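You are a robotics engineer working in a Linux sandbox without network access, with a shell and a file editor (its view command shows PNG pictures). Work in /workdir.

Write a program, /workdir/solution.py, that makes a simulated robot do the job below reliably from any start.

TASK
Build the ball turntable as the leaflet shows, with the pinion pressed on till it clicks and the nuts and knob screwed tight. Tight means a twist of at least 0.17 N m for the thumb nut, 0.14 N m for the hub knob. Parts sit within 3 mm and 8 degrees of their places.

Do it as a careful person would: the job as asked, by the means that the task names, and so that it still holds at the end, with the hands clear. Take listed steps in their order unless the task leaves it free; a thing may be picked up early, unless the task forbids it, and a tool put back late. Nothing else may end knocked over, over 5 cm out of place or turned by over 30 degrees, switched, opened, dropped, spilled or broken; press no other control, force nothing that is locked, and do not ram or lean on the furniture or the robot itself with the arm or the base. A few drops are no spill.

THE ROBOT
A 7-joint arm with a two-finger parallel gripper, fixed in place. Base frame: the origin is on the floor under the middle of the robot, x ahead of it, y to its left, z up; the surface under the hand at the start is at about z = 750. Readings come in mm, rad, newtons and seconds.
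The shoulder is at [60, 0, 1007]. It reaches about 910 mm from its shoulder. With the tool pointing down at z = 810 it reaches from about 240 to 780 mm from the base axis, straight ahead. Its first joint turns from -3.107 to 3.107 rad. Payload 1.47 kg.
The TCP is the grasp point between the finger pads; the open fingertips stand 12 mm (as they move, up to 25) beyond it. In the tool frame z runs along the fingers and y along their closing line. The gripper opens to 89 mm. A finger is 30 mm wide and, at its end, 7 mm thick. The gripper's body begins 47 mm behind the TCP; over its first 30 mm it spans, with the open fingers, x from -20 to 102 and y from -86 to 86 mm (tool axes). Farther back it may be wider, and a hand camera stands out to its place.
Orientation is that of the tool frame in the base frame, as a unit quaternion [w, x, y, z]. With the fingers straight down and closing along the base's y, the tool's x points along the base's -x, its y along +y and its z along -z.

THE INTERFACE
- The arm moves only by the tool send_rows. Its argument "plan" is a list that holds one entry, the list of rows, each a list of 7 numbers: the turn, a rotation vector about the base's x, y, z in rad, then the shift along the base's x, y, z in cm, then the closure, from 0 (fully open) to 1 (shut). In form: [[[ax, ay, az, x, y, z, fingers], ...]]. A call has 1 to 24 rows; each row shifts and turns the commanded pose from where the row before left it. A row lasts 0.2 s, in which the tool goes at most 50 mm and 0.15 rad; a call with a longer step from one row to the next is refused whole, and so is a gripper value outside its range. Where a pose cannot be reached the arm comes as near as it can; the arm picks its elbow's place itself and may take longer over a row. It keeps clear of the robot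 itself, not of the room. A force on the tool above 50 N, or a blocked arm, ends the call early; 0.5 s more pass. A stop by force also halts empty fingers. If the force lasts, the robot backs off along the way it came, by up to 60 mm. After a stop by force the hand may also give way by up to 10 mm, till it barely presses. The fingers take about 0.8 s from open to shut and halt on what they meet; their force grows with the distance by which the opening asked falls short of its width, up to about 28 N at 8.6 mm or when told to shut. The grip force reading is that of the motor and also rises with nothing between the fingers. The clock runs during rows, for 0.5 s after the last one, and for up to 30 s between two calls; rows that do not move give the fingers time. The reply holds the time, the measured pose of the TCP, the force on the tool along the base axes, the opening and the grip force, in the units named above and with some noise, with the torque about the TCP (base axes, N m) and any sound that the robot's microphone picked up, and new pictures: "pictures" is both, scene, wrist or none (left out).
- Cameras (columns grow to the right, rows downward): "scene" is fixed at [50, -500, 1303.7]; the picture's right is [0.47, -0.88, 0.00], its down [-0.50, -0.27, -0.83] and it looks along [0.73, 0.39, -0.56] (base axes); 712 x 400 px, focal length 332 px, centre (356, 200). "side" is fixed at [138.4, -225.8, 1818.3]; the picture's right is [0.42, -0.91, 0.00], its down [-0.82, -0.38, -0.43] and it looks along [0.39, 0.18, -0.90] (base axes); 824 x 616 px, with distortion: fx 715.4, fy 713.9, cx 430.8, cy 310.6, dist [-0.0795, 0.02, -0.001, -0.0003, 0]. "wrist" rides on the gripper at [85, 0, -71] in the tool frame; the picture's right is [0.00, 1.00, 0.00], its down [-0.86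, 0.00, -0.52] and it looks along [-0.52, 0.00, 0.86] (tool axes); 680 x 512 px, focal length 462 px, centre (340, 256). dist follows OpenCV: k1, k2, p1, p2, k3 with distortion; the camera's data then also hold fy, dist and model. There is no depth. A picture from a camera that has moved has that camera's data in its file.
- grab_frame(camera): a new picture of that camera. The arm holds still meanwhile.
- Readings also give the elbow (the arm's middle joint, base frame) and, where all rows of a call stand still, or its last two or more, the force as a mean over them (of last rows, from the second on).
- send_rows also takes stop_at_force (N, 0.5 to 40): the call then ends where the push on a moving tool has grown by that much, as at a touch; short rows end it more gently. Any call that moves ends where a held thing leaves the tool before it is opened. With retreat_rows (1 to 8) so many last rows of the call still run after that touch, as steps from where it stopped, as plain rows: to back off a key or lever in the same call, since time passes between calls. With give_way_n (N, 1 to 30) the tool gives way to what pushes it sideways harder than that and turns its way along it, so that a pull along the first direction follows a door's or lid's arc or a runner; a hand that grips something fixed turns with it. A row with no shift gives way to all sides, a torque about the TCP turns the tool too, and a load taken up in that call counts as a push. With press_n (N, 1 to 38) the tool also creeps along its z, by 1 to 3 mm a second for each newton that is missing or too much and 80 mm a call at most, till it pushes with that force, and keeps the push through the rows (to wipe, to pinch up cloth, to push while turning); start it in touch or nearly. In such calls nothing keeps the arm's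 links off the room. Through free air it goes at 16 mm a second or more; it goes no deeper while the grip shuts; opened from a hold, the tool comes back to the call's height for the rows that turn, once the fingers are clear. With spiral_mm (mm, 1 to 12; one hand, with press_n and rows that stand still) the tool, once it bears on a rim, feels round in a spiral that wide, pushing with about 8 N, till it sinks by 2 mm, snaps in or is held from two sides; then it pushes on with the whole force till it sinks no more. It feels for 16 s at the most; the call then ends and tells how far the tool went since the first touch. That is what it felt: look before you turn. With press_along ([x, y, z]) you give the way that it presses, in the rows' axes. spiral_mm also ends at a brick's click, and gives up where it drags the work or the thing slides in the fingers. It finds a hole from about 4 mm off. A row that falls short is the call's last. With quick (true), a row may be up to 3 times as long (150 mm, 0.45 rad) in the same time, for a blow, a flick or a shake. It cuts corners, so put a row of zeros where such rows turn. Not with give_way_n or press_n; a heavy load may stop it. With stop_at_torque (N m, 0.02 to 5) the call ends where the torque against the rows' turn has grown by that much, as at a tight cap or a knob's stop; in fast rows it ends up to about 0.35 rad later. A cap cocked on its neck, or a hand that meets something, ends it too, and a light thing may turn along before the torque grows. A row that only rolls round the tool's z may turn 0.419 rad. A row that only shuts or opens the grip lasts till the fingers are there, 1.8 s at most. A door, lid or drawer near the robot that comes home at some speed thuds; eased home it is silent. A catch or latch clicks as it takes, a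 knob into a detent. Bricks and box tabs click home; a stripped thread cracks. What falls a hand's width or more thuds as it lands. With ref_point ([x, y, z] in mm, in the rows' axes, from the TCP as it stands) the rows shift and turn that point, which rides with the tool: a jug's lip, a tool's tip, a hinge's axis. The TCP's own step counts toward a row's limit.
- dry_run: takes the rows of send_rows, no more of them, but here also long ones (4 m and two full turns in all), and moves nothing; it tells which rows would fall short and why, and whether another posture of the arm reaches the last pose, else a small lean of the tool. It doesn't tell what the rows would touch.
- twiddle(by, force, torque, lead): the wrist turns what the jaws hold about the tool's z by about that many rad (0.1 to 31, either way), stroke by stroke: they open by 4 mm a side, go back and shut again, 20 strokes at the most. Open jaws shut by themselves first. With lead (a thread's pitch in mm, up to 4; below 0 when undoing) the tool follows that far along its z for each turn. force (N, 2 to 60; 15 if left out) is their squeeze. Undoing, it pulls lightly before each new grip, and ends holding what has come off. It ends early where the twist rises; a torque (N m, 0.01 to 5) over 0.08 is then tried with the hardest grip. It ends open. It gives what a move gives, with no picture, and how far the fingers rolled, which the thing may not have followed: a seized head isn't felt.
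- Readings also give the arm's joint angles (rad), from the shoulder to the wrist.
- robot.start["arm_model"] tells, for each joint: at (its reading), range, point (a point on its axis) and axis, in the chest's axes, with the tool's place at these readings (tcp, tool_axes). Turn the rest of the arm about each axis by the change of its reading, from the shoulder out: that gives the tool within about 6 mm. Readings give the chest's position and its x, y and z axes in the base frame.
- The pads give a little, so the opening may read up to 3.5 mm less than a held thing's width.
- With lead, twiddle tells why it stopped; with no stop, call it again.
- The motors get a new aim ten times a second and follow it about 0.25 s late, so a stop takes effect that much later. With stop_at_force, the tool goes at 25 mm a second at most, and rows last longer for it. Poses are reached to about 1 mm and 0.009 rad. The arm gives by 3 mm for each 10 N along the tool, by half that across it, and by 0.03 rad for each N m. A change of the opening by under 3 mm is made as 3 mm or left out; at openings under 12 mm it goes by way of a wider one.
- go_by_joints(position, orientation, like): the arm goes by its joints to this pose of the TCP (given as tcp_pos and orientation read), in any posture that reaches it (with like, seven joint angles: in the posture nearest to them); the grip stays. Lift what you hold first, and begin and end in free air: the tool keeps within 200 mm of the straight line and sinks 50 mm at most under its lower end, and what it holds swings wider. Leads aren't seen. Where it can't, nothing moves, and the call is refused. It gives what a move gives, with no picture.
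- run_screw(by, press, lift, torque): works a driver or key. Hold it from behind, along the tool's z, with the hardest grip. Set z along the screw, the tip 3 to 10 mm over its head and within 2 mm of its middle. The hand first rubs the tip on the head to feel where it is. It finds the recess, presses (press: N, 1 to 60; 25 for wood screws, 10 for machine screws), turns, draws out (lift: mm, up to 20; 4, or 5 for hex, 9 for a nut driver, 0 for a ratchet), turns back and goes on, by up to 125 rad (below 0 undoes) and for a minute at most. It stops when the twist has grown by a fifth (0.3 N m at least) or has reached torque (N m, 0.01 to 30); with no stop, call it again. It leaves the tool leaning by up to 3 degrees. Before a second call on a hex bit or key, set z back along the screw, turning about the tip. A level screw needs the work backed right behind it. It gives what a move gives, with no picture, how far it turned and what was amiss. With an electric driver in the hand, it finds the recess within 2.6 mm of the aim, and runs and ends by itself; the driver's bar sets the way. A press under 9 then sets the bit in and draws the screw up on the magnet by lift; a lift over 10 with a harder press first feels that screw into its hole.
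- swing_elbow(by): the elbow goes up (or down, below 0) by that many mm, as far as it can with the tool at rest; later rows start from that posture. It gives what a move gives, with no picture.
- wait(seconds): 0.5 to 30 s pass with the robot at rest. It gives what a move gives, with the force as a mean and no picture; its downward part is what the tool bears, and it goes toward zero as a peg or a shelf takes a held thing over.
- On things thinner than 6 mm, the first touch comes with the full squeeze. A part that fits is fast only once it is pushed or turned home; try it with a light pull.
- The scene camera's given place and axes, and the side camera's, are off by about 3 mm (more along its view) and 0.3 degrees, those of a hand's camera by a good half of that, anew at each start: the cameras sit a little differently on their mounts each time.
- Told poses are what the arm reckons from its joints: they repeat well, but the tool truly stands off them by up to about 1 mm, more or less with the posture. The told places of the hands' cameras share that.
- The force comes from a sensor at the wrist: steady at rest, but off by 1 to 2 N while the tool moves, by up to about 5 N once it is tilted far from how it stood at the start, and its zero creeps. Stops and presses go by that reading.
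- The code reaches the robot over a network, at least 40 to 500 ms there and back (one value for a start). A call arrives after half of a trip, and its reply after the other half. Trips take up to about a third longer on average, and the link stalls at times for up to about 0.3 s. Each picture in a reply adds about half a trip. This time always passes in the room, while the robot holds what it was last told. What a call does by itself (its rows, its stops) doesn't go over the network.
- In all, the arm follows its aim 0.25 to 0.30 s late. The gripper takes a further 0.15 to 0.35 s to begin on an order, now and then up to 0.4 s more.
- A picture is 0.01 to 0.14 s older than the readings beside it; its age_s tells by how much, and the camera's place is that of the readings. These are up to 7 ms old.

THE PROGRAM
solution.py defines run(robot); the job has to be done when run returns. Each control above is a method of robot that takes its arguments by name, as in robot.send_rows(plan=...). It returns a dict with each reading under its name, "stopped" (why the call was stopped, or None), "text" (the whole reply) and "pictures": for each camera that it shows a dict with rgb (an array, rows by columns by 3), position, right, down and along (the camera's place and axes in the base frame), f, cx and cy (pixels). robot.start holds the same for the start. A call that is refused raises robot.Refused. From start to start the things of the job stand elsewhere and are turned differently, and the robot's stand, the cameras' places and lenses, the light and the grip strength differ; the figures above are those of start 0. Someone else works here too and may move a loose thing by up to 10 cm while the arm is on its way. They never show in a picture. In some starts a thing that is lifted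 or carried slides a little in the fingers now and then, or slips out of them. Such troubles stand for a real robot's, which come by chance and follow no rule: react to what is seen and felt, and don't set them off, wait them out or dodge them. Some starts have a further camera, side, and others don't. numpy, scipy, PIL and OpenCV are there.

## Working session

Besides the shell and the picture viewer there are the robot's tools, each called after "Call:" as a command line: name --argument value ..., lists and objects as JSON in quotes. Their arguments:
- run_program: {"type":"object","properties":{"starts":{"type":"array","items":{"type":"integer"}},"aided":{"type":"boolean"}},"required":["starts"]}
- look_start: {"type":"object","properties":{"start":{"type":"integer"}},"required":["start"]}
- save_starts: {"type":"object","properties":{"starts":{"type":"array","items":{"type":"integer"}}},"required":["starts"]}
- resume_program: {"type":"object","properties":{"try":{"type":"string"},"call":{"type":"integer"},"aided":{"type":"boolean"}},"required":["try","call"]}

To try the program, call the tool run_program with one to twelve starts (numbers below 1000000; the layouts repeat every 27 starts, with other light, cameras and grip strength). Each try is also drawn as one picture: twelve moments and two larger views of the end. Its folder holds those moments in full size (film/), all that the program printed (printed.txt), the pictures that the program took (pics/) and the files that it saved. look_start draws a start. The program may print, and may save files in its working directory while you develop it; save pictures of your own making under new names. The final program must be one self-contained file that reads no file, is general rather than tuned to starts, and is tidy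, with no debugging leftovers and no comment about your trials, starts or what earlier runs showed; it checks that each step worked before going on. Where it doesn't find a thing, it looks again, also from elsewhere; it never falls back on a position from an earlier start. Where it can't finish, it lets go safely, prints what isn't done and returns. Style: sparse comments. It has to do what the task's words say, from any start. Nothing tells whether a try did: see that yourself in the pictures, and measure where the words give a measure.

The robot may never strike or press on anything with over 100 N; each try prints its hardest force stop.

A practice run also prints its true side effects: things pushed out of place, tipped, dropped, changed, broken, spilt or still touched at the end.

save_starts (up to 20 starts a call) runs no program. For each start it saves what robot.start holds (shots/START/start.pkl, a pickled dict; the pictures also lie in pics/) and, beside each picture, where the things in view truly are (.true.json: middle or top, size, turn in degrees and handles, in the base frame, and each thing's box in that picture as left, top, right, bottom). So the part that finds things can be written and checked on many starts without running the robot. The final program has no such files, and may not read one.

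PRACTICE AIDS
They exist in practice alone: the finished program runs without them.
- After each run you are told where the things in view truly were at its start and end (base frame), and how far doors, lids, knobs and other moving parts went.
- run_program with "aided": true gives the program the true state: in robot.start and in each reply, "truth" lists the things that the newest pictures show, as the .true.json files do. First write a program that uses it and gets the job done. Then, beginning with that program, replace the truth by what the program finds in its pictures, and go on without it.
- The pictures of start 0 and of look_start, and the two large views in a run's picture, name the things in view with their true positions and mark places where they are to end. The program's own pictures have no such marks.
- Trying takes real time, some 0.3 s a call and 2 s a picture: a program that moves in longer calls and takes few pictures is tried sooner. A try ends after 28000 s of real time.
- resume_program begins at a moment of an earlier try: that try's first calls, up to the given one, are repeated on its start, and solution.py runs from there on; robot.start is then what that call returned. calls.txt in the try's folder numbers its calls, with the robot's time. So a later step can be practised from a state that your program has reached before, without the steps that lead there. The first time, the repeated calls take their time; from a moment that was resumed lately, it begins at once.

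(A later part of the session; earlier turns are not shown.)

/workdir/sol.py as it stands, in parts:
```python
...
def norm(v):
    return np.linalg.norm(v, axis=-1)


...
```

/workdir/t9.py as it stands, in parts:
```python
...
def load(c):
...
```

Call:
run_program --starts '[168,169,170,171,172,173,174,175,176,177,178,180]' --aided false

```text
start 168: the program ran to its end; ended at 1254 s after 353 calls; force stops 0; side effects: none; picture: runs/033_start168/film.png
truly, at the start (base frame, mm): pancake stepper middle [415.0, 95.0, 768.0], turned 29.0 degrees; double gear middle [620.0, 262.0, 765.0], turned -63.0 degrees; ball bearing middle [568.0, 165.0, 767.0], turned -90.0 degrees; big gear middle [658.0, 108.0, 774.0], turned -90.0 degrees; spacer tube middle [685.0, 230.0, 779.0], turned -90.0 degrees; spacer tube middle [685.0, 184.0, 779.0], turned -90.0 degrees; bridge plate middle [538.0, 105.0, 767.0], turned 0.0 degrees; round platter middle [640.0, -262.0, 766.0], turned -90.0 degrees; ball stand middle [695.0, -382.0, 771.0], turned -90.0 degrees; practice ball middle [481.0, -131.0, 776.0], turned -96.0 degrees; ball stand middle [627.0, -382.0, 771.0], turned -90.0 degrees; practice ball middle [397.0, -383.0, 770.0], turned 92.0 degrees; ball stand middle [559.0, -382.0, 771.0], turned -90.0 degrees; practice ball middle [359.0, -266.0, 770.0], turned 2.0 degrees; thumb nut middle [682.0, -20.0, 762.0], turned -90.0 degrees; thumb nut middle [682.0, -75.0, 762.0], turned -90.0 degrees
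truly, at the end (base frame, mm): pancake stepper middle [581.0, -26.0, 786.0], turned -90.0 degrees; double gear middle [581.0, -64.0, 804.0], turned 53.0 degrees; ball bearing middle [581.0, -110.0, 799.0], turned -120.0 degrees; big gear middle [581.0, -110.0, 821.0], turned -120.0 degrees; spacer tube middle [623.0, -64.0, 791.0], turned -21.0 degrees; spacer tube middle [538.0, -64.0, 791.0], turned -157.0 degrees; bridge plate middle [580.0, -64.0, 816.0], turned 0.0 degrees; round platter middle [581.0, -110.0, 850.0], turned 31.0 degrees; ball stand middle [559.0, -151.0, 861.0], turned -1.0 degrees; practice ball middle [628.0, -110.0, 894.0], turned 115.0 degrees; ball stand middle [628.0, -110.0, 861.0], turned 31.0 degrees; practice ball middle [559.0, -151.0, 894.0], turned 122.0 degrees; ball stand middle [557.0, -71.0, 861.0], turned -28.0 degrees; practice ball middle [557.0, -71.0, 894.0], turned 62.0 degrees; thumb nut middle [538.0, -64.0, 825.0], turned -17.0 degrees; thumb nut middle [622.0, -64.0, 825.0], turned 101.0 degrees
The turntable is built.

start 169: the program ran to its end; ended at 1250 s after 355 calls; force stops 0; side effects: none; picture: runs/033_start169/film.png
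truly, at the start (base frame, mm): pancake stepper middle [385.0, 160.0, 768.0], turned 30.0 degrees; double gear middle [629.0, 241.0, 765.0], turned 32.0 degrees; ball bearing middle [568.0, 215.0, 767.0], turned -90.0 degrees; big gear middle [658.0, 158.0, 774.0], turned -90.0 degrees; spacer tube middle [502.0, 113.0, 779.0], turned -62.0 degrees; spacer tube middle [461.0, 42.0, 779.0], turned 121.0 degrees; bridge plate middle [538.0, 155.0, 767.0], turned 0.0 degrees; round platter middle [640.0, -212.0, 766.0], turned -90.0 degrees; ball stand middle [700.0, -326.0, 771.0], turned 110.0 degrees; practice ball middle [473.0, -73.0, 776.0], turned -60.0 degrees; ball stand middle [627.0, -332.0, 771.0], turned -90.0 degrees; practice ball middle [393.0, -336.0, 770.0], turned -111.0 degrees; ball stand middle [564.0, -324.0, 771.0], turned -173.0 degrees; practice ball middle [494.0, -210.0, 776.0], turned 125.0 degrees; thumb nut middle [682.0, 30.0, 762.0], turned -90.0 degrees; thumb nut middle [682.0, -25.0, 762.0], turned -90.0 degrees
truly, at the end (base frame, mm): pancake stepper middle [581.0, 25.0, 786.0], turned -90.0 degrees; double gear middle [580.0, -14.0, 804.0], turned 158.0 degrees; ball bearing middle [580.0, -60.0, 799.0], turned -120.0 degrees; big gear middle [580.0, -60.0, 821.0], turned -120.0 degrees; spacer tube middle [538.0, -13.0, 791.0], turned -158.0 degrees; spacer tube middle [623.0, -14.0, 791.0], turned -178.0 degrees; bridge plate middle [581.0, -14.0, 816.0], turned 0.0 degrees; round platter middle [581.0, -60.0, 850.0], turned 32.0 degrees; ball stand middle [627.0, -59.0, 861.0], turned 155.0 degrees; practice ball middle [556.0, -20.0, 894.0], turned -164.0 degrees; ball stand middle [556.0, -20.0, 861.0], turned -12.0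 degrees; practice ball middle [559.0, -101.0, 894.0], turned -81.0 degrees; ball stand middle [559.0, -101.0, 861.0], turned -172.0 degrees; practice ball middle [627.0, -59.0, 894.0], turned 155.0 degrees; thumb nut middle [538.0, -13.0, 825.0], turned -19.0 degrees; thumb nut middle [622.0, -13.0, 825.0], turned -63.0 degrees
The turntable is built.

start 170: the program ran to its end; ended at 1367 s after 388 calls; force stops 0; side effects: none; picture: runs/033_start170/film.png
truly, at the start (base frame, mm): pancake stepper middle [445.0, 525.0, 773.0], turned 121.0 degrees; double gear middle [586.0, 475.0, 765.0], turned -163.0 degrees; ball bearing middle [568.0, 415.0, 767.0], turned -90.0 degrees; big gear middle [658.0, 358.0, 774.0], turned -90.0 degrees; spacer tube middle [435.0, 240.0, 756.0], turned 86.0 degrees; spacer tube middle [685.0, 434.0, 779.0], turned -90.0 degrees; bridge plate middle [538.0, 355.0, 767.0], turned 0.0 degrees; round platter middle [666.0, -16.0, 766.0], turned -92.0 degrees; ball stand middle [735.0, -140.0, 768.0], turned 163.0 degrees; practice ball middle [507.0, 6.0, 776.0], turned 115.0 degrees; ball stand middle [627.0, -132.0, 771.0], turned -90.0 degrees; practice ball middle [317.0, -118.0, 770.0], turned 110.0 degrees; ball stand middle [559.0, -132.0, 771.0], turned -90.0 degrees; practice ball middle [499.0, -79.0, 776.0], turned -178.0 degrees; thumb nut middle [682.0, 230.0, 762.0], turned -90.0 degrees; thumb nut middle [682.0, 175.0, 762.0], turned -90.0 degrees
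truly, at the end (base frame, mm): pancake stepper middle [580.0, 225.0, 786.0], turned -90.0 degrees; double gear middle [580.0, 187.0, 804.0], turned -150.0 degrees; ball bearing middle [580.0, 140.0, 799.0], turned -105.0 degrees; big gear middle [580.0, 140.0, 821.0], turned -112.0 degrees; spacer tube middle [622.0, 187.0, 791.0], turned 59.0 degrees; spacer tube middle [538.0, 187.0, 791.0], turned -137.0 degrees; bridge plate middle [580.0, 186.0, 816.0], turned 0.0 degrees; round platter middle [580.0, 140.0, 850.0], turned 31.0 degrees; ball stand middle [558.0, 100.0, 861.0], turned 44.0 degrees; practice ball middle [627.0, 142.0, 894.0], turned 144.0 degrees; ball stand middle [556.0, 180.0, 861.0], turned -59.0 degrees; practice ball middle [558.0, 100.0, 894.0], turned 110.0 degrees; ball stand middle [627.0, 142.0, 861.0], turned 32.0 degrees; practice ball middle [556.0, 180.0, 894.0], turned -147.0 degrees; thumb nut middle [538.0, 187.0, 825.0], turned -35.0 degrees; thumb nut middle [622.0, 187.0, 825.0], turned 99.0 degrees
spacer tube: it slipped out of the fingers
The turntable is built.

start 171: the program ran to its end; ended at 1292 s after 375 calls; force stops 0; side effects: none; picture: runs/033_start171/film.png
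truly, at the start (base frame, mm): pancake stepper middle [511.0, 241.0, 773.0], turned 108.0 degrees; double gear middle [602.0, 175.0, 765.0], turned -90.0 degrees; ball bearing middle [568.0, 115.0, 767.0], turned -90.0 degrees; big gear middle [658.0, 58.0, 774.0], turned -90.0 degrees; spacer tube middle [496.0, 20.0, 779.0], turned 170.0 degrees; spacer tube middle [460.0, 18.0, 779.0], turned -66.0 degrees; bridge plate middle [538.0, 55.0, 767.0], turned 0.0 degrees; round platter middle [640.0, -312.0, 766.0], turned -90.0 degrees; ball stand middle [690.0, -479.0, 769.0], turned -97.0 degrees; practice ball middle [492.0, -270.0, 777.0], turned -90.0 degrees; ball stand middle [627.0, -432.0, 771.0], turned -90.0 degrees; practice ball middle [333.0, -429.0, 770.0], turned 167.0 degrees; ball stand middle [540.0, -440.0, 771.0], turned -48.0 degrees; practice ball middle [410.0, -356.0, 770.0], turned 81.0 degrees; thumb nut middle [682.0, -70.0, 762.0], turned -90.0 degrees; thumb nut middle [682.0, -114.0, 762.0], turned 114.0 degrees
truly, at the end (base frame, mm): pancake stepper middle [580.0, -75.0, 786.0], turned -90.0 degrees; double gear middle [580.0, -113.0, 804.0], turned -120.0 degrees; ball bearing middle [580.0, -160.0, 799.0], turned -105.0 degrees; big gear middle [580.0, -160.0, 821.0], turned -105.0 degrees; spacer tube middle [538.0, -114.0, 791.0], turned -129.0 degrees; bridge plate middle [580.0, -113.0, 816.0], turned 0.0 degrees; round platter middle [580.0, -160.0, 850.0], turned 31.0 degrees; ball stand middle [558.0, -200.0, 861.0], turned 25.0 degrees; practice ball middle [626.0, -159.0, 894.0], turned 76.0 degrees; ball stand middle [626.0, -159.0, 861.0], turned 14.0 degrees; practice ball middle [558.0, -200.0, 894.0], turned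 -163.0 degrees; ball stand middle [556.0, -120.0, 861.0], turned 13.0 degrees; practice ball middle [556.0, -120.0, 894.0], turned 141.0 degrees; thumb nut middle [538.0, -113.0, 825.0], turned 159.0 degrees; thumb nut middle [622.0, -113.0, 825.0], turned -75.0 degrees; brass pinion middle [580.0, -78.0, 800.0], turned -52.0 degrees
The turntable is built.

start 172: the program ran to its end; ended at 1352 s after 368 calls; force stops 0; side effects: none; picture: runs/033_start172/film.png
truly, at the start (base frame, mm): pancake stepper middle [394.0, 191.0, 768.0], turned 13.0 degrees; double gear middle [579.0, 291.0, 765.0], turned -57.0 degrees; ball bearing middle [568.0, 215.0, 767.0], turned -90.0 degrees; big gear middle [658.0, 158.0, 774.0], turned -90.0 degrees; spacer tube middle [685.0, 280.0, 779.0], turned -90.0 degrees; spacer tube middle [685.0, 234.0, 779.0], turned -90.0 degrees; bridge plate middle [538.0, 155.0, 767.0], turned 0.0 degrees; round platter middle [640.0, -212.0, 766.0], turned -90.0 degrees; ball stand middle [694.0, -383.0, 769.0], turned 149.0 degrees; practice ball middle [461.0, -1.0, 776.0], turned -68.0 degrees; ball stand middle [637.0, -315.0, 771.0], turned -116.0 degrees; practice ball middle [394.0, -218.0, 770.0], turned -12.0 degrees; ball stand middle [573.0, -354.0, 771.0], turned -172.0 degrees; practice ball middle [444.0, -385.0, 770.0], turned -110.0 degrees; thumb nut middle [682.0, 30.0, 762.0], turned -90.0 degrees; thumb nut middle [682.0, -25.0, 762.0], turned -90.0 degrees
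truly, at the end (base frame, mm): pancake stepper middle [580.0, 25.0, 786.0], turned -90.0 degrees; double gear middle [580.0, -13.0, 804.0], turned -86.0 degrees; ball bearing middle [580.0, -60.0, 799.0], turned -120.0 degrees; big gear middle [580.0, -60.0, 821.0], turned -113.0 degrees; spacer tube middle [538.0, -13.0, 791.0], turned -161.0 degrees; spacer tube middle [622.0, -13.0, 791.0], turned -18.0 degrees; bridge plate middle [580.0, -13.0, 816.0], turned 0.0 degrees; round platter middle [580.0, -60.0, 850.0], turned 30.0 degrees; ball stand middle [558.0, -99.0, 861.0], turned 119.0 degrees; practice ball middle [626.0, -61.0, 894.0], turned 167.0 degrees; ball stand middle [626.0, -61.0, 861.0], turned 0.0 degrees; practice ball middle [557.0, -20.0, 894.0], turned 48.0 degrees; ball stand middle [557.0, -20.0, 861.0], turned -127.0 degrees; practice ball middle [558.0, -99.0, 894.0], turned -126.0 degrees; thumb nut middle [622.0, -14.0, 825.0], turned -35.0 degrees; thumb nut middle [538.0, -13.0, 825.0], turned -66.0 degrees
big gear: it isn't where it was seen
The turntable is built.

start 173: the program ran to its end; ended at 1264 s after 374 calls; force stops 0; side effects: none; picture: runs/033_start173/film.png
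truly, at the start (base frame, mm): pancake stepper middle [510.0, 436.0, 774.0], turned 112.0 degrees; double gear middle [580.0, 392.0, 765.0], turned -83.0 degrees; ball bearing middle [568.0, 315.0, 767.0], turned -90.0 degrees; big gear middle [658.0, 258.0, 774.0], turned -90.0 degrees; spacer tube middle [685.0, 380.0, 779.0], turned -90.0 degrees; spacer tube middle [685.0, 334.0, 779.0], turned -90.0 degrees; bridge plate middle [538.0, 255.0, 767.0], turned 0.0 degrees; round platter middle [640.0, -112.0, 766.0], turned -90.0 degrees; ball stand middle [719.0, -211.0, 771.0], turned 178.0 degrees; practice ball middle [479.0, 61.0, 776.0], turned 26.0 degrees; ball stand middle [659.0, -255.0, 771.0], turned -62.0 degrees; practice ball middle [504.0, -178.0, 776.0], turned -24.0 degrees; ball stand middle [535.0, -125.0, 771.0], turned -75.0 degrees; practice ball middle [353.0, -256.0, 770.0], turned -80.0 degrees; thumb nut middle [678.0, 146.0, 762.0], turned -130.0 degrees; thumb nut middle [682.0, 75.0, 762.0], turned -90.0 degrees
truly, at the end (base frame, mm): pancake stepper middle [581.0, 124.0, 786.0], turned -90.0 degrees; double gear middle [581.0, 86.0, 804.0], turned -120.0 degrees; ball bearing middle [581.0, 40.0, 799.0], turned -120.0 degrees; big gear middle [581.0, 40.0, 821.0], turned -120.0 degrees; spacer tube middle [623.0, 87.0, 791.0], turned -114.0 degrees; spacer tube middle [538.0, 87.0, 791.0], turned -135.0 degrees; bridge plate middle [581.0, 86.0, 816.0], turned 0.0 degrees; round platter middle [581.0, 40.0, 850.0], turned -89.0 degrees; ball stand middle [556.0, 80.0, 861.0], turned 179.0 degrees; practice ball middle [628.0, 41.0, 894.0], turned -98.0 degrees; ball stand middle [558.0, 0.0, 861.0], turned -60.0 degrees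; practice ball middle [556.0, 80.0, 894.0], turned 38.0 degrees; ball stand middle [628.0, 41.0, 861.0], turned 61.0 degrees; practice ball middle [558.0, 0.0, 894.0], turned -49.0 degrees; thumb nut middle [538.0, 86.0, 825.0], turned -61.0 degrees; thumb nut middle [622.0, 86.0, 825.0], turned -67.0 degrees
platter: it isn't where it was seen
The turntable is built.

start 174: the program ran to its end; ended at 1492 s after 384 calls; force stops 0; side effects: none; picture: runs/033_start174/film.png
truly, at the start (base frame, mm): pancake stepper middle [511.0, 363.0, 774.0], turned -87.0 degrees; double gear middle [593.0, 413.0, 765.0], turned -113.0 degrees; ball bearing middle [568.0, 315.0, 767.0], turned -90.0 degrees; big gear middle [658.0, 258.0, 774.0], turned -90.0 degrees; spacer tube middle [685.0, 380.0, 779.0], turned -90.0 degrees; spacer tube middle [685.0, 334.0, 779.0], turned -90.0 degrees; bridge plate middle [538.0, 255.0, 767.0], turned 0.0 degrees; round platter middle [618.0, -106.0, 766.0], turned 86.0 degrees; ball stand middle [722.0, -257.0, 770.0], turned 99.0 degrees; practice ball middle [459.0, 42.0, 776.0], turned -76.0 degrees; ball stand middle [627.0, -232.0, 771.0], turned -90.0 degrees; practice ball middle [353.0, -144.0, 770.0], turned -81.0 degrees; ball stand middle [555.0, -211.0, 771.0], turned -77.0 degrees; practice ball middle [482.0, -178.0, 776.0], turned 52.0 degrees; thumb nut middle [681.0, 184.0, 762.0], turned 163.0 degrees; thumb nut middle [684.0, 134.0, 762.0], turned 49.0 degrees
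truly, at the end (base frame, mm): pancake stepper middle [580.0, 125.0, 786.0], turned -90.0 degrees; double gear middle [580.0, 86.0, 804.0], turned -128.0 degrees; ball bearing middle [580.0, 40.0, 799.0], turned -135.0 degrees; big gear middle [580.0, 40.0, 821.0], turned -120.0 degrees; spacer tube middle [622.0, 86.0, 791.0], turned -117.0 degrees; spacer tube middle [538.0, 87.0, 791.0], turned -135.0 degrees; bridge plate middle [580.0, 86.0, 816.0], turned 0.0 degrees; round platter middle [580.0, 40.0, 850.0], turned -89.0 degrees; ball stand middle [558.0, 0.0, 861.0], turned -165.0 degrees; practice ball middle [556.0, 80.0, 894.0], turned 150.0 degrees; ball stand middle [556.0, 80.0, 861.0], turned -29.0 degrees; practice ball middle [558.0, 0.0, 894.0], turned -82.0 degrees; ball stand middle [626.0, 40.0, 861.0], turned -65.0 degrees; practice ball middle [626.0, 40.0, 894.0], turned 20.0 degrees; thumb nut middle [622.0, 86.0, 825.0], turned -160.0 degrees; thumb nut middle [538.0, 86.0, 825.0], turned 116.0 degrees
The turntable is built.

start 175: the program ran to its end; ended at 1307 s after 364 calls; force stops 0; side effects: none; picture: runs/033_start175/film.png
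truly, at the start (base frame, mm): pancake stepper middle [389.0, 117.0, 768.0], turned -28.0 degrees; double gear middle [622.0, 231.0, 765.0], turned -86.0 degrees; ball bearing middle [568.0, 165.0, 767.0], turned -90.0 degrees; big gear middle [658.0, 108.0, 774.0], turned -90.0 degrees; spacer tube middle [685.0, 230.0, 779.0], turned -90.0 degrees; spacer tube middle [518.0, 213.0, 779.0], turned 74.0 degrees; bridge plate middle [538.0, 105.0, 767.0], turned 0.0 degrees; round platter middle [640.0, -262.0, 766.0], turned -90.0 degrees; ball stand middle [716.0, -399.0, 771.0], turned -158.0 degrees; practice ball middle [466.0, -199.0, 776.0], turned -138.0 degrees; ball stand middle [627.0, -382.0, 771.0], turned -90.0 degrees; practice ball middle [468.0, -439.0, 770.0], turned 128.0 degrees; ball stand middle [524.0, -294.0, 771.0], turned -69.0 degrees; practice ball middle [417.0, -294.0, 770.0], turned 140.0 degrees; thumb nut middle [682.0, -20.0, 762.0], turned -90.0 degrees; thumb nut middle [682.0, -75.0, 762.0], turned -90.0 degrees
truly, at the end (base frame, mm): pancake stepper middle [581.0, -26.0, 786.0], turned -90.0 degrees; double gear middle [580.0, -64.0, 804.0], turned -60.0 degrees; ball bearing middle [580.0, -110.0, 799.0], turned -135.0 degrees; big gear middle [580.0, -110.0, 821.0], turned -120.0 degrees; spacer tube middle [622.0, -64.0, 791.0], turned 36.0 degrees; spacer tube middle [538.0, -63.0, 791.0], turned -23.0 degrees; bridge plate middle [580.0, -64.0, 816.0], turned 0.0 degrees; round platter middle [580.0, -110.0, 850.0], turned 31.0 degrees; ball stand middle [557.0, -70.0, 861.0], turned 159.0 degrees; practice ball middle [627.0, -109.0, 894.0], turned 57.0 degrees; ball stand middle [558.0, -150.0, 861.0], turned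 61.0 degrees; practice ball middle [558.0, -150.0, 894.0], turned 98.0 degrees; ball stand middle [627.0, -109.0, 861.0], turned 51.0 degrees; practice ball middle [557.0, -70.0, 894.0], turned -173.0 degrees; thumb nut middle [622.0, -63.0, 825.0], turned -34.0 degrees; thumb nut middle [538.0, -63.0, 825.0], turned 117.0 degrees
knob: it isn't where it was seen
The turntable is built.

start 176: the program ran to its end; ended at 1238 s after 364 calls; force stops 0; side effects: none; picture: runs/033_start176/film.png
truly, at the start (base frame, mm): pancake stepper middle [375.0, 289.0, 768.0], turned -53.0 degrees; double gear middle [627.0, 371.0, 765.0], turned 179.0 degrees; ball bearing middle [568.0, 315.0, 767.0], turned -90.0 degrees; big gear middle [658.0, 258.0, 774.0], turned -90.0 degrees; spacer tube middle [685.0, 380.0, 779.0], turned -90.0 degrees; spacer tube middle [685.0, 334.0, 779.0], turned -90.0 degrees; bridge plate middle [538.0, 255.0, 767.0], turned 0.0 degrees; round platter middle [640.0, -112.0, 766.0], turned -90.0 degrees; ball stand middle [691.0, -284.0, 768.0], turned -43.0 degrees; practice ball middle [509.0, -110.0, 776.0], turned 83.0 degrees; ball stand middle [611.0, -228.0, 771.0], turned 178.0 degrees; practice ball middle [311.0, -165.0, 770.0], turned 101.0 degrees; ball stand middle [543.0, -215.0, 771.0], turned -89.0 degrees; practice ball middle [472.0, -185.0, 776.0], turned -155.0 degrees; thumb nut middle [682.0, 130.0, 762.0], turned -90.0 degrees; thumb nut middle [682.0, 75.0, 762.0], turned -90.0 degrees
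truly, at the end (base frame, mm): pancake stepper middle [581.0, 125.0, 786.0], turned -90.0 degrees; double gear middle [580.0, 86.0, 804.0], turned 90.0 degrees; ball bearing middle [580.0, 40.0, 799.0], turned -105.0 degrees; big gear middle [580.0, 40.0, 821.0], turned -120.0 degrees; spacer tube middle [622.0, 86.0, 791.0], turned -112.0 degrees; spacer tube middle [538.0, 86.0, 791.0], turned -153.0 degrees; bridge plate middle [581.0, 86.0, 816.0], turned 0.0 degrees; round platter middle [581.0, 40.0, 850.0], turned 31.0 degrees; ball stand middle [558.0, 0.0, 861.0], turned -61.0 degrees; practice ball middle [627.0, 40.0, 894.0], turned 111.0 degrees; ball stand middle [627.0, 40.0, 861.0], turned -168.0 degrees; practice ball middle [558.0, 0.0, 894.0], turned 131.0 degrees; ball stand middle [557.0, 80.0, 861.0], turned -13.0 degrees; practice ball middle [557.0, 80.0, 894.0], turned -94.0 degrees; thumb nut middle [622.0, 86.0, 825.0], turned -37.0 degrees; thumb nut middle [538.0, 86.0, 825.0], turned -46.0 degrees
The turntable is built.

start 177: the program ran to its end; ended at 1412 s after 379 calls; force stops 0; side effects: none; picture: runs/033_start177/film.png
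truly, at the start (base frame, mm): pancake stepper middle [325.0, 205.0, 768.0], turned -178.0 degrees; double gear middle [569.0, 313.0, 765.0], turned 37.0 degrees; ball bearing middle [568.0, 215.0, 767.0], turned -90.0 degrees; big gear middle [646.0, 164.0, 774.0], turned 170.0 degrees; spacer tube middle [685.0, 280.0, 779.0], turned -90.0 degrees; spacer tube middle [685.0, 234.0, 779.0], turned -90.0 degrees; bridge plate middle [538.0, 155.0, 767.0], turned 0.0 degrees; round platter middle [640.0, -212.0, 766.0], turned -90.0 degrees; ball stand middle [687.0, -366.0, 771.0], turned -38.0 degrees; practice ball middle [483.0, 76.0, 776.0], turned -25.0 degrees; ball stand middle [628.0, -348.0, 771.0], turned 92.0 degrees; practice ball middle [492.0, -359.0, 776.0], turned 113.0 degrees; ball stand middle [573.0, -332.0, 771.0], turned -89.0 degrees; practice ball middle [392.0, -270.0, 770.0], turned 81.0 degrees; thumb nut middle [681.0, 88.0, 762.0], turned 65.0 degrees; thumb nut middle [682.0, -25.0, 762.0], turned -90.0 degrees
truly, at the end (base frame, mm): pancake stepper middle [581.0, 25.0, 786.0], turned -90.0 degrees; double gear middle [580.0, -13.0, 804.0], turned 4.0 degrees; ball bearing middle [580.0, -59.0, 799.0], turned -120.0 degrees; big gear middle [580.0, -59.0, 821.0], turned 142.0 degrees; spacer tube middle [622.0, -13.0, 791.0], turned -19.0 degrees; spacer tube middle [538.0, -14.0, 791.0], turned -159.0 degrees; bridge plate middle [580.0, -13.0, 816.0], turned 0.0 degrees; round platter middle [580.0, -59.0, 850.0], turned 31.0 degrees; ball stand middle [558.0, -100.0, 861.0], turned 69.0 degrees; practice ball middle [627.0, -59.0, 894.0], turned 5.0 degrees; ball stand middle [627.0, -59.0, 861.0], turned 137.0 degrees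; practice ball middle [557.0, -19.0, 894.0], turned 144.0 degrees; ball stand middle [557.0, -19.0, 861.0], turned -29.0 degrees; practice ball middle [558.0, -100.0, 894.0], turned 111.0 degrees; thumb nut middle [538.0, -13.0, 825.0], turned 117.0 degrees; brass pinion middle [581.0, 22.0, 800.0], turned -116.0 degrees
pinion: it isn't where it was seen
pinion: it slipped out of the fingers
The turntable is built.

start 178: the program ran to its end; ended at 1296 s after 362 calls; force stops 0; side effects: none; picture: runs/033_start178/film.png
truly, at the start (base frame, mm): pancake stepper middle [420.0, 299.0, 768.0], turned 18.0 degrees; double gear middle [628.0, 267.0, 765.0], turned 168.0 degrees; ball bearing middle [568.0, 215.0, 767.0], turned -90.0 degrees; big gear middle [658.0, 158.0, 774.0], turned -90.0 degrees; spacer tube middle [692.0, 270.0, 779.0], turned 44.0 degrees; spacer tube middle [685.0, 234.0, 779.0], turned -90.0 degrees; bridge plate middle [538.0, 155.0, 767.0], turned 0.0 degrees; round platter middle [640.0, -212.0, 766.0], turned -90.0 degrees; ball stand middle [695.0, -332.0, 771.0], turned -90.0 degrees; practice ball middle [499.0, -198.0, 776.0], turned -115.0 degrees; ball stand middle [627.0, -332.0, 771.0], turned -90.0 degrees; practice ball middle [381.0, -254.0, 770.0], turned -101.0 degrees; ball stand middle [564.0, -315.0, 771.0], turned -172.0 degrees; practice ball middle [443.0, -310.0, 770.0], turned -167.0 degrees; thumb nut middle [682.0, 30.0, 762.0], turned -90.0 degrees; thumb nut middle [682.0, -25.0, 762.0], turned -90.0 degrees
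truly, at the end (base frame, mm): pancake stepper middle [580.0, 25.0, 786.0], turned -90.0 degrees; double gear middle [580.0, -13.0, 804.0], turned 78.0 degrees; ball bearing middle [580.0, -60.0, 799.0], turned -120.0 degrees; big gear middle [580.0, -60.0, 821.0], turned -120.0 degrees; spacer tube middle [622.0, -13.0, 791.0], turned 113.0 degrees; spacer tube middle [538.0, -13.0, 791.0], turned -160.0 degrees; bridge plate middle [580.0, -13.0, 816.0], turned 0.0 degrees; round platter middle [580.0, -60.0, 850.0], turned 31.0 degrees; ball stand middle [558.0, -100.0, 861.0], turned -60.0 degrees; practice ball middle [627.0, -59.0, 894.0], turned -88.0 degrees; ball stand middle [627.0, -59.0, 861.0], turned 44.0 degrees; practice ball middle [558.0, -100.0, 894.0], turned -71.0 degrees; ball stand middle [557.0, -19.0, 861.0], turned -111.0 degrees; practice ball middle [557.0, -19.0, 894.0], turned -76.0 degrees; thumb nut middle [622.0, -13.0, 825.0], turned -36.0 degrees; thumb nut middle [538.0, -13.0, 825.0], turned -66.0 degrees
The turntable is built.

start 180: the program ran to its end; ended at 1234 s after 370 calls; force stops 0; side effects: none; picture: runs/033_start180/film.png
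truly, at the start (base frame, mm): pancake stepper middle [504.0, 349.0, 772.0], turned -103.0 degrees; double gear middle [582.0, 296.0, 765.0], turned 45.0 degrees; ball bearing middle [568.0, 215.0, 767.0], turned -90.0 degrees; big gear middle [658.0, 158.0, 774.0], turned -90.0 degrees; spacer tube middle [685.0, 280.0, 779.0], turned -90.0 degrees; spacer tube middle [685.0, 234.0, 779.0], turned -90.0 degrees; bridge plate middle [538.0, 155.0, 767.0], turned 0.0 degrees; round platter middle [640.0, -212.0, 766.0], turned -90.0 degrees; ball stand middle [709.0, -324.0, 771.0], turned 38.0 degrees; practice ball middle [462.0, -151.0, 776.0], turned -121.0 degrees; ball stand middle [627.0, -332.0, 771.0], turned -90.0 degrees; practice ball middle [402.0, -267.0, 770.0], turned -142.0 degrees; ball stand middle [532.0, -315.0, 771.0], turned -2.0 degrees; practice ball middle [484.0, -393.0, 770.0], turned -151.0 degrees; thumb nut middle [682.0, 30.0, 762.0], turned -90.0 degrees; thumb nut middle [679.0, 74.0, 762.0], turned 12.0 degrees
truly, at the end (base frame, mm): pancake stepper middle [580.0, 24.0, 786.0], turned -90.0 degrees; double gear middle [581.0, -13.0, 804.0], turned 15.0 degrees; ball bearing middle [580.0, -60.0, 799.0], turned -120.0 degrees; big gear middle [580.0, -60.0, 821.0], turned -120.0 degrees; spacer tube middle [623.0, -14.0, 791.0], turned -20.0 degrees; spacer tube middle [538.0, -13.0, 791.0], turned -160.0 degrees; bridge plate middle [581.0, -13.0, 816.0], turned 0.0 degrees; round platter middle [581.0, -60.0, 850.0], turned 30.0 degrees; ball stand middle [626.0, -60.0, 861.0], turned 79.0 degrees; practice ball middle [626.0, -60.0, 894.0], turned 160.0 degrees; ball stand middle [557.0, -100.0, 861.0], turned -74.0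 degrees; practice ball middle [558.0, -19.0, 894.0], turned -82.0 degrees; ball stand middle [558.0, -19.0, 861.0], turned 57.0 degrees; practice ball middle [557.0, -100.0, 894.0], turned 179.0 degrees; thumb nut middle [622.0, -13.0, 825.0], turned -36.0 degrees; thumb nut middle [538.0, -13.0, 825.0], turned 53.0 degrees
The turntable is built.
```

View /workdir/runs/033_start177/film.png

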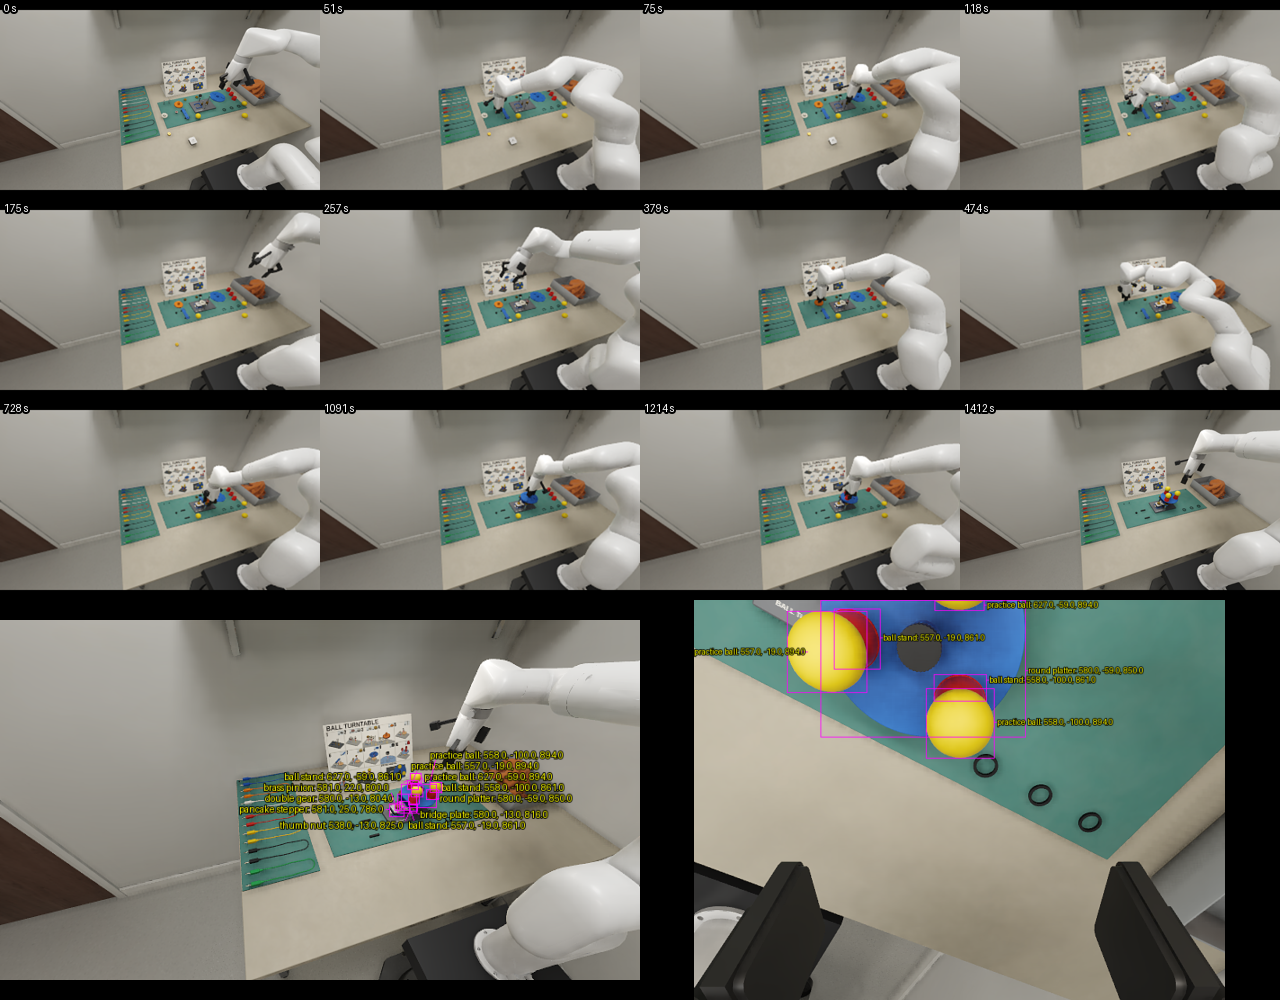

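```bash
cd /workdir; ls runs/033_start177 runs/033_start177/film; ls runs/033_start177/pics | tail -5; ls runs/033_start177/pics | wc -l; grep -n -i "twiddle" runs/033_start177/calls.txt | cut -c1-330; grep -n -i "snap\|click\|thud\|crack" runs/033_start177/calls.txt | cut -c1-300; head -c 900 runs/033_start177/calls.txt; cat chk.py
```

```text
runs/033_start177:
calls.txt
film
film.png
pics
printed.txt
solution.py

runs/033_start177/film:
00_0s.png
01_51s.png
02_75s.png
03_118s.png
04_175s.png
05_257s.png
06_379s.png
07_474s.png
08_728s.png
09_1091s.png
10_1214s.png
11_1412s.png
428_wrist.png
429_wrist.json
429_wrist.png
430_wrist.json
430_wrist.png
344
187:187 599.9 s twiddle
193:193 679.3 s twiddle
198:198 727.9 s twiddle
213:213 785.2 s twiddle
219:219 863.5 s twiddle
224:224 913.2 s twiddle
260:260 1016.5 s twiddle
266:266 1091.2 s twiddle
271:271 1148.7 s twiddle
1 1.1 s send_rows
2 3.8 s go_by_joints
3 5.2 s send_rows
4 7.4 s send_rows
5 9.5 s send_rows
6 11.8 s send_rows
7 13.7 s send_rows
8 20.9 s send_rows
9 39.0 s send_rows
10 45.9 s send_rows
11 51.3 s send_rows
12 52.9 s send_rows
13 54.5 s send_rows
14 55.7 s send_rows
15 57.1 s send_rows
16 62.5 s send_rows
17 63.8 s send_rows
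18 69.4 s send_rows
19 70.5 s send_rows
20 71.7 s send_rows
21 73.7 s send_rows
22 75.3 s send_rows
23 76.7 s send_rows
24 79.4 s send_rows
25 82.9 s send_rows
26 88.0 s send_rows
27 89.6 s send_rows
28 91.7 s send_rows
29 94.1 s send_rows
30 95.3 s send_rows
31 96.7 s send_rows
32 102.3 s send_rows
33 103.6 s send_rows
34 105.2 s send_rows
35 106.4 s send_rows
36 109.1 s send_rows
37 110.7 s send_rows
38 112.2 s send_rows
39 114.8 s send_rows
40 118.4 s send_rows
41 121.8 s send_rows
42 123.8 s send_rows
43 125.5 s send_rows
44 127.3 s send_rows
45 128.5 s send_roimport sys,re,glob
for d in sorted(sum((glob.glob(f'runs/{p}_start*') for p in sys.argv[1:]),[])):
    L=open(d+'/log.txt').read().split('\n'); sec={}; cur=None
    for l in L:
        if l.startswith('=='): cur=[]; sec.setdefault(l[3:],[]).append(cur)
        elif cur is not None: cur.append(l)
    def last(c,pat): 
        m=[l for l in c if pat in l]; return m[-1] if m else ''
    o=[d[5:]]
    p=sec['pinion'][0]; o.append('snap' if any('snap' in l for l in p) else 'NOSNAP'); o.append(re.search(r'\[.*?\]',last(p,'at_seat')).group(0))
    for k in sec['thumb nut']+sec['knob']:
        tw=last(k,'twiddle'); o.append(('T' if 'torque asked' in tw else 'NOT')+str(sum('twiddle' in l for l in k))+' z'+re.search(r'\[.*?([-\d.]+)\s*\]',last(k,'at_seat')).group(1))
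    H=set(re.findall(r'heard=(.*?)(?: fingers| the tool|$)','\n'.join(L),re.M))
    F=max(max(abs(float(x)) for x in m.split()) for m in re.findall(r' F \[(.*?)\]','\n'.join(L)))
    print(*o,'Fmax',F,'byj',sum('go_by' in l for l in L),'sw',sum('swing' in l for l in L),H)
```

```bash
cd /workdir && cat > chk2.py <<'E'
import sys,glob,json,re,os,cv2,numpy as np
tiles=[]
for d in sorted(glob.glob(f'runs/{sys.argv[1]}_start*')):
    tw=[float(l.split()[1]) for l in open(d+'/calls.txt') if 'twiddle' in l]
    js=sorted(glob.glob(d+'/pics/*_wrist.json'))
    J=[json.load(open(j)) for j in js]
    if not tiles: print(J[5])
    print(d,len(tw),[round(t) for t in tw])
    break
E
python chk2.py 033; ls runs/033_start177/pics | head -12; cat runs/033_start177/printed.txt
```

```text
{'position': [520.5, -201.5, 1180.4], 'right': [0.9978, 0.0286, 0.0592], 'down': [0.0013, -0.9089, 0.417], 'along': [0.0657, -0.416, -0.907], 'f': 461.9, 'cx': 340.0, 'cy': 256.0, 'age_s': 0.049}
runs/033_start168 9 [470, 543, 600, 659, 735, 784, 881, 956, 1003]
000_scene.json
000_scene.png
000_side.json
000_side.png
000_wrist.json
000_wrist.png
003_wrist.json
003_wrist.png
005_wrist.json
005_wrist.png
006_wrist.json
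006_wrist.png
pinion: it isn't where it was seen
pinion: it slipped out of the fingers
The turntable is built.
```

```bash
cd /workdir && cat > chk2.py <<'E'
import sys,glob,json,re,os,cv2,numpy as np
# last picture before the platter comes on that looks at the bridge from a slant
tiles=[]
for d in sorted(glob.glob(f'runs/{sys.argv[1]}_start*')):
    js=sorted(glob.glob(d+'/pics/*_wrist.json'))
    best=None
    blue=[]
    for j in js:
        J=json.load(open(j)); p=np.array(J['position']); a=np.array(J['along'])
        hit=p+a*(825-p[2])/a[2]
        blue.append((j,p,a,hit))
    calls=[l.split() for l in open(d+'/calls.txt')]
    tw=[int(c[0]) for c in calls if 'twiddle' in c]
    # pictures after the sixth twiddle
    print(d,tw,len(js),js[-1][-14:],len(calls))
E
python chk2.py 033; ls runs/033_start177/pics/*wrist.png | sed 's/.*\///;s/_wrist.png//' | tr '\n' ' '
```

```text
runs/033_start168 [165, 171, 176, 192, 198, 203, 236, 242, 247] 155 405_wrist.json 353
runs/033_start169 [171, 177, 182, 199, 205, 210, 240, 246, 251] 157 406_wrist.json 355
runs/033_start170 [194, 200, 205, 221, 227, 232, 266, 272, 277] 164 440_wrist.json 388
runs/033_start171 [175, 181, 186, 205, 211, 216, 251, 257, 262] 155 426_wrist.json 375
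runs/033_start172 [183, 189, 194, 210, 216, 221, 256, 262, 267] 161 420_wrist.json 368
runs/033_start173 [172, 178, 183, 199, 205, 210, 252, 258, 263] 163 425_wrist.json 374
runs/033_start174 [192, 198, 203, 219, 225, 230, 261, 267, 272] 158 440_wrist.json 384
runs/033_start175 [158, 164, 169, 185, 191, 196, 243, 249, 254] 160 416_wrist.json 364
runs/033_start176 [174, 180, 185, 202, 208, 213, 244, 250, 255] 153 414_wrist.json 364
runs/033_start177 [187, 193, 198, 213, 219, 224, 260, 266, 271] 170 430_wrist.json 379
runs/033_start178 [171, 177, 182, 200, 206, 211, 246, 252, 257] 152 414_wrist.json 362
runs/033_start180 [171, 177, 182, 200, 206, 211, 249, 255, 260] 156 420_wrist.json 370
000 003 005 006 007 009 010 012 014 021 023 029 033 034 035 037 044 045 049 053 054 055 057 063 066 069 073 074 075 077 078 080 081 082 083 085 087 093 094 097 099 102 103 104 105 106 108 110 116 117 122 126 127 128 134 135 140 142 146 149 150 152 153 159 160 164 168 169 170 171 177 178 184 188 189 190 191 196 197 205 208 209 210 211 217 219 225 229 230 231 236 237 242 243 244 245 250 251 254 258 259 260 265 266 271 272 273 274 279 280 286 289 290 291 293 298 299 305 309 310 311 316 317 322 323 324 325 330 331 334 337 338 339 340 345 348 352 355 356 357 358 363 365 368 371 372 373 374 380 381 386 387 388 389 394 396 404 405 406 407 413 414 422 423 424 425 426 428 429 430 
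```

```bash
cd /workdir && cat > chk2.py <<'E'
import sys,glob,json,cv2,numpy as np
B=dict(a.split('=') for a in sys.argv[2:])
tiles=[]
for d in sorted(glob.glob(f'runs/{sys.argv[1]}_start*')):
    s=d.split('start')[1]; c=np.array([580.4,float(B[s]),812]); pick=None
    for j in sorted(glob.glob(d+'/pics/*_wrist.json')):
        J=json.load(open(j)); p=np.array(J['position']); R=np.array([J[k] for k in('right','down','along')])
        pr=lambda x:(lambda q:np.array([J['cx'],J['cy']])+J['f']*q[:2]/q[2])(R@(x-p))
        u=pr(c)
        if not(130<u[0]<550 and 90<u[1]<360) or np.linalg.norm(p-c)>260 or J['along'][2]<-0.93: continue
        im=cv2.imread(j[:-4]+'png'); h=cv2.cvtColor(im,cv2.COLOR_BGR2HSV)
        def tint(x,lo,hi):
            v=np.int32(pr(x)); w=h[max(v[1]-7,0):v[1]+7,max(v[0]-7,0):v[0]+7]
            return ((w[...,0]>lo)&(w[...,0]<hi)&(w[...,1]>60)).mean() if w.size else 0
        if ((h[...,0]>98)&(h[...,0]<116)&(h[...,1]>110)).sum()<1500: continue
        if min(tint(c+(k*42,0,16),14,37) for k in(-1,1))>0.3 and tint(c+(0,-46,28),5,19)>0.2: pick=(j,im,u)
    if pick:
        j,im,u=pick; im=cv2.copyMakeBorder(im,200,200,200,200,0); x,y=np.int32(u)+200
        t=im[y-150:y+150,x-190:x+190].copy(); cv2.putText(t,s+' '+j[-14:-11],(5,22),0,0.7,(255,255,255),2)
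    else: t=np.zeros((300,380,3),np.uint8); print('none',s)
    tiles.append(t)
while len(tiles)%4: tiles.append(0*tiles[0])
cv2.imwrite('m_nuts.png',np.vstack([np.hstack(tiles[k:k+4]) for k in range(0,len(tiles),4)]))
E
python chk2.py 033 168=-64 169=-14 170=186 171=-113 172=-13 173=86 174=86 175=-64 176=86 177=-13 178=-13 180=-13
```

```text
(no output)
```

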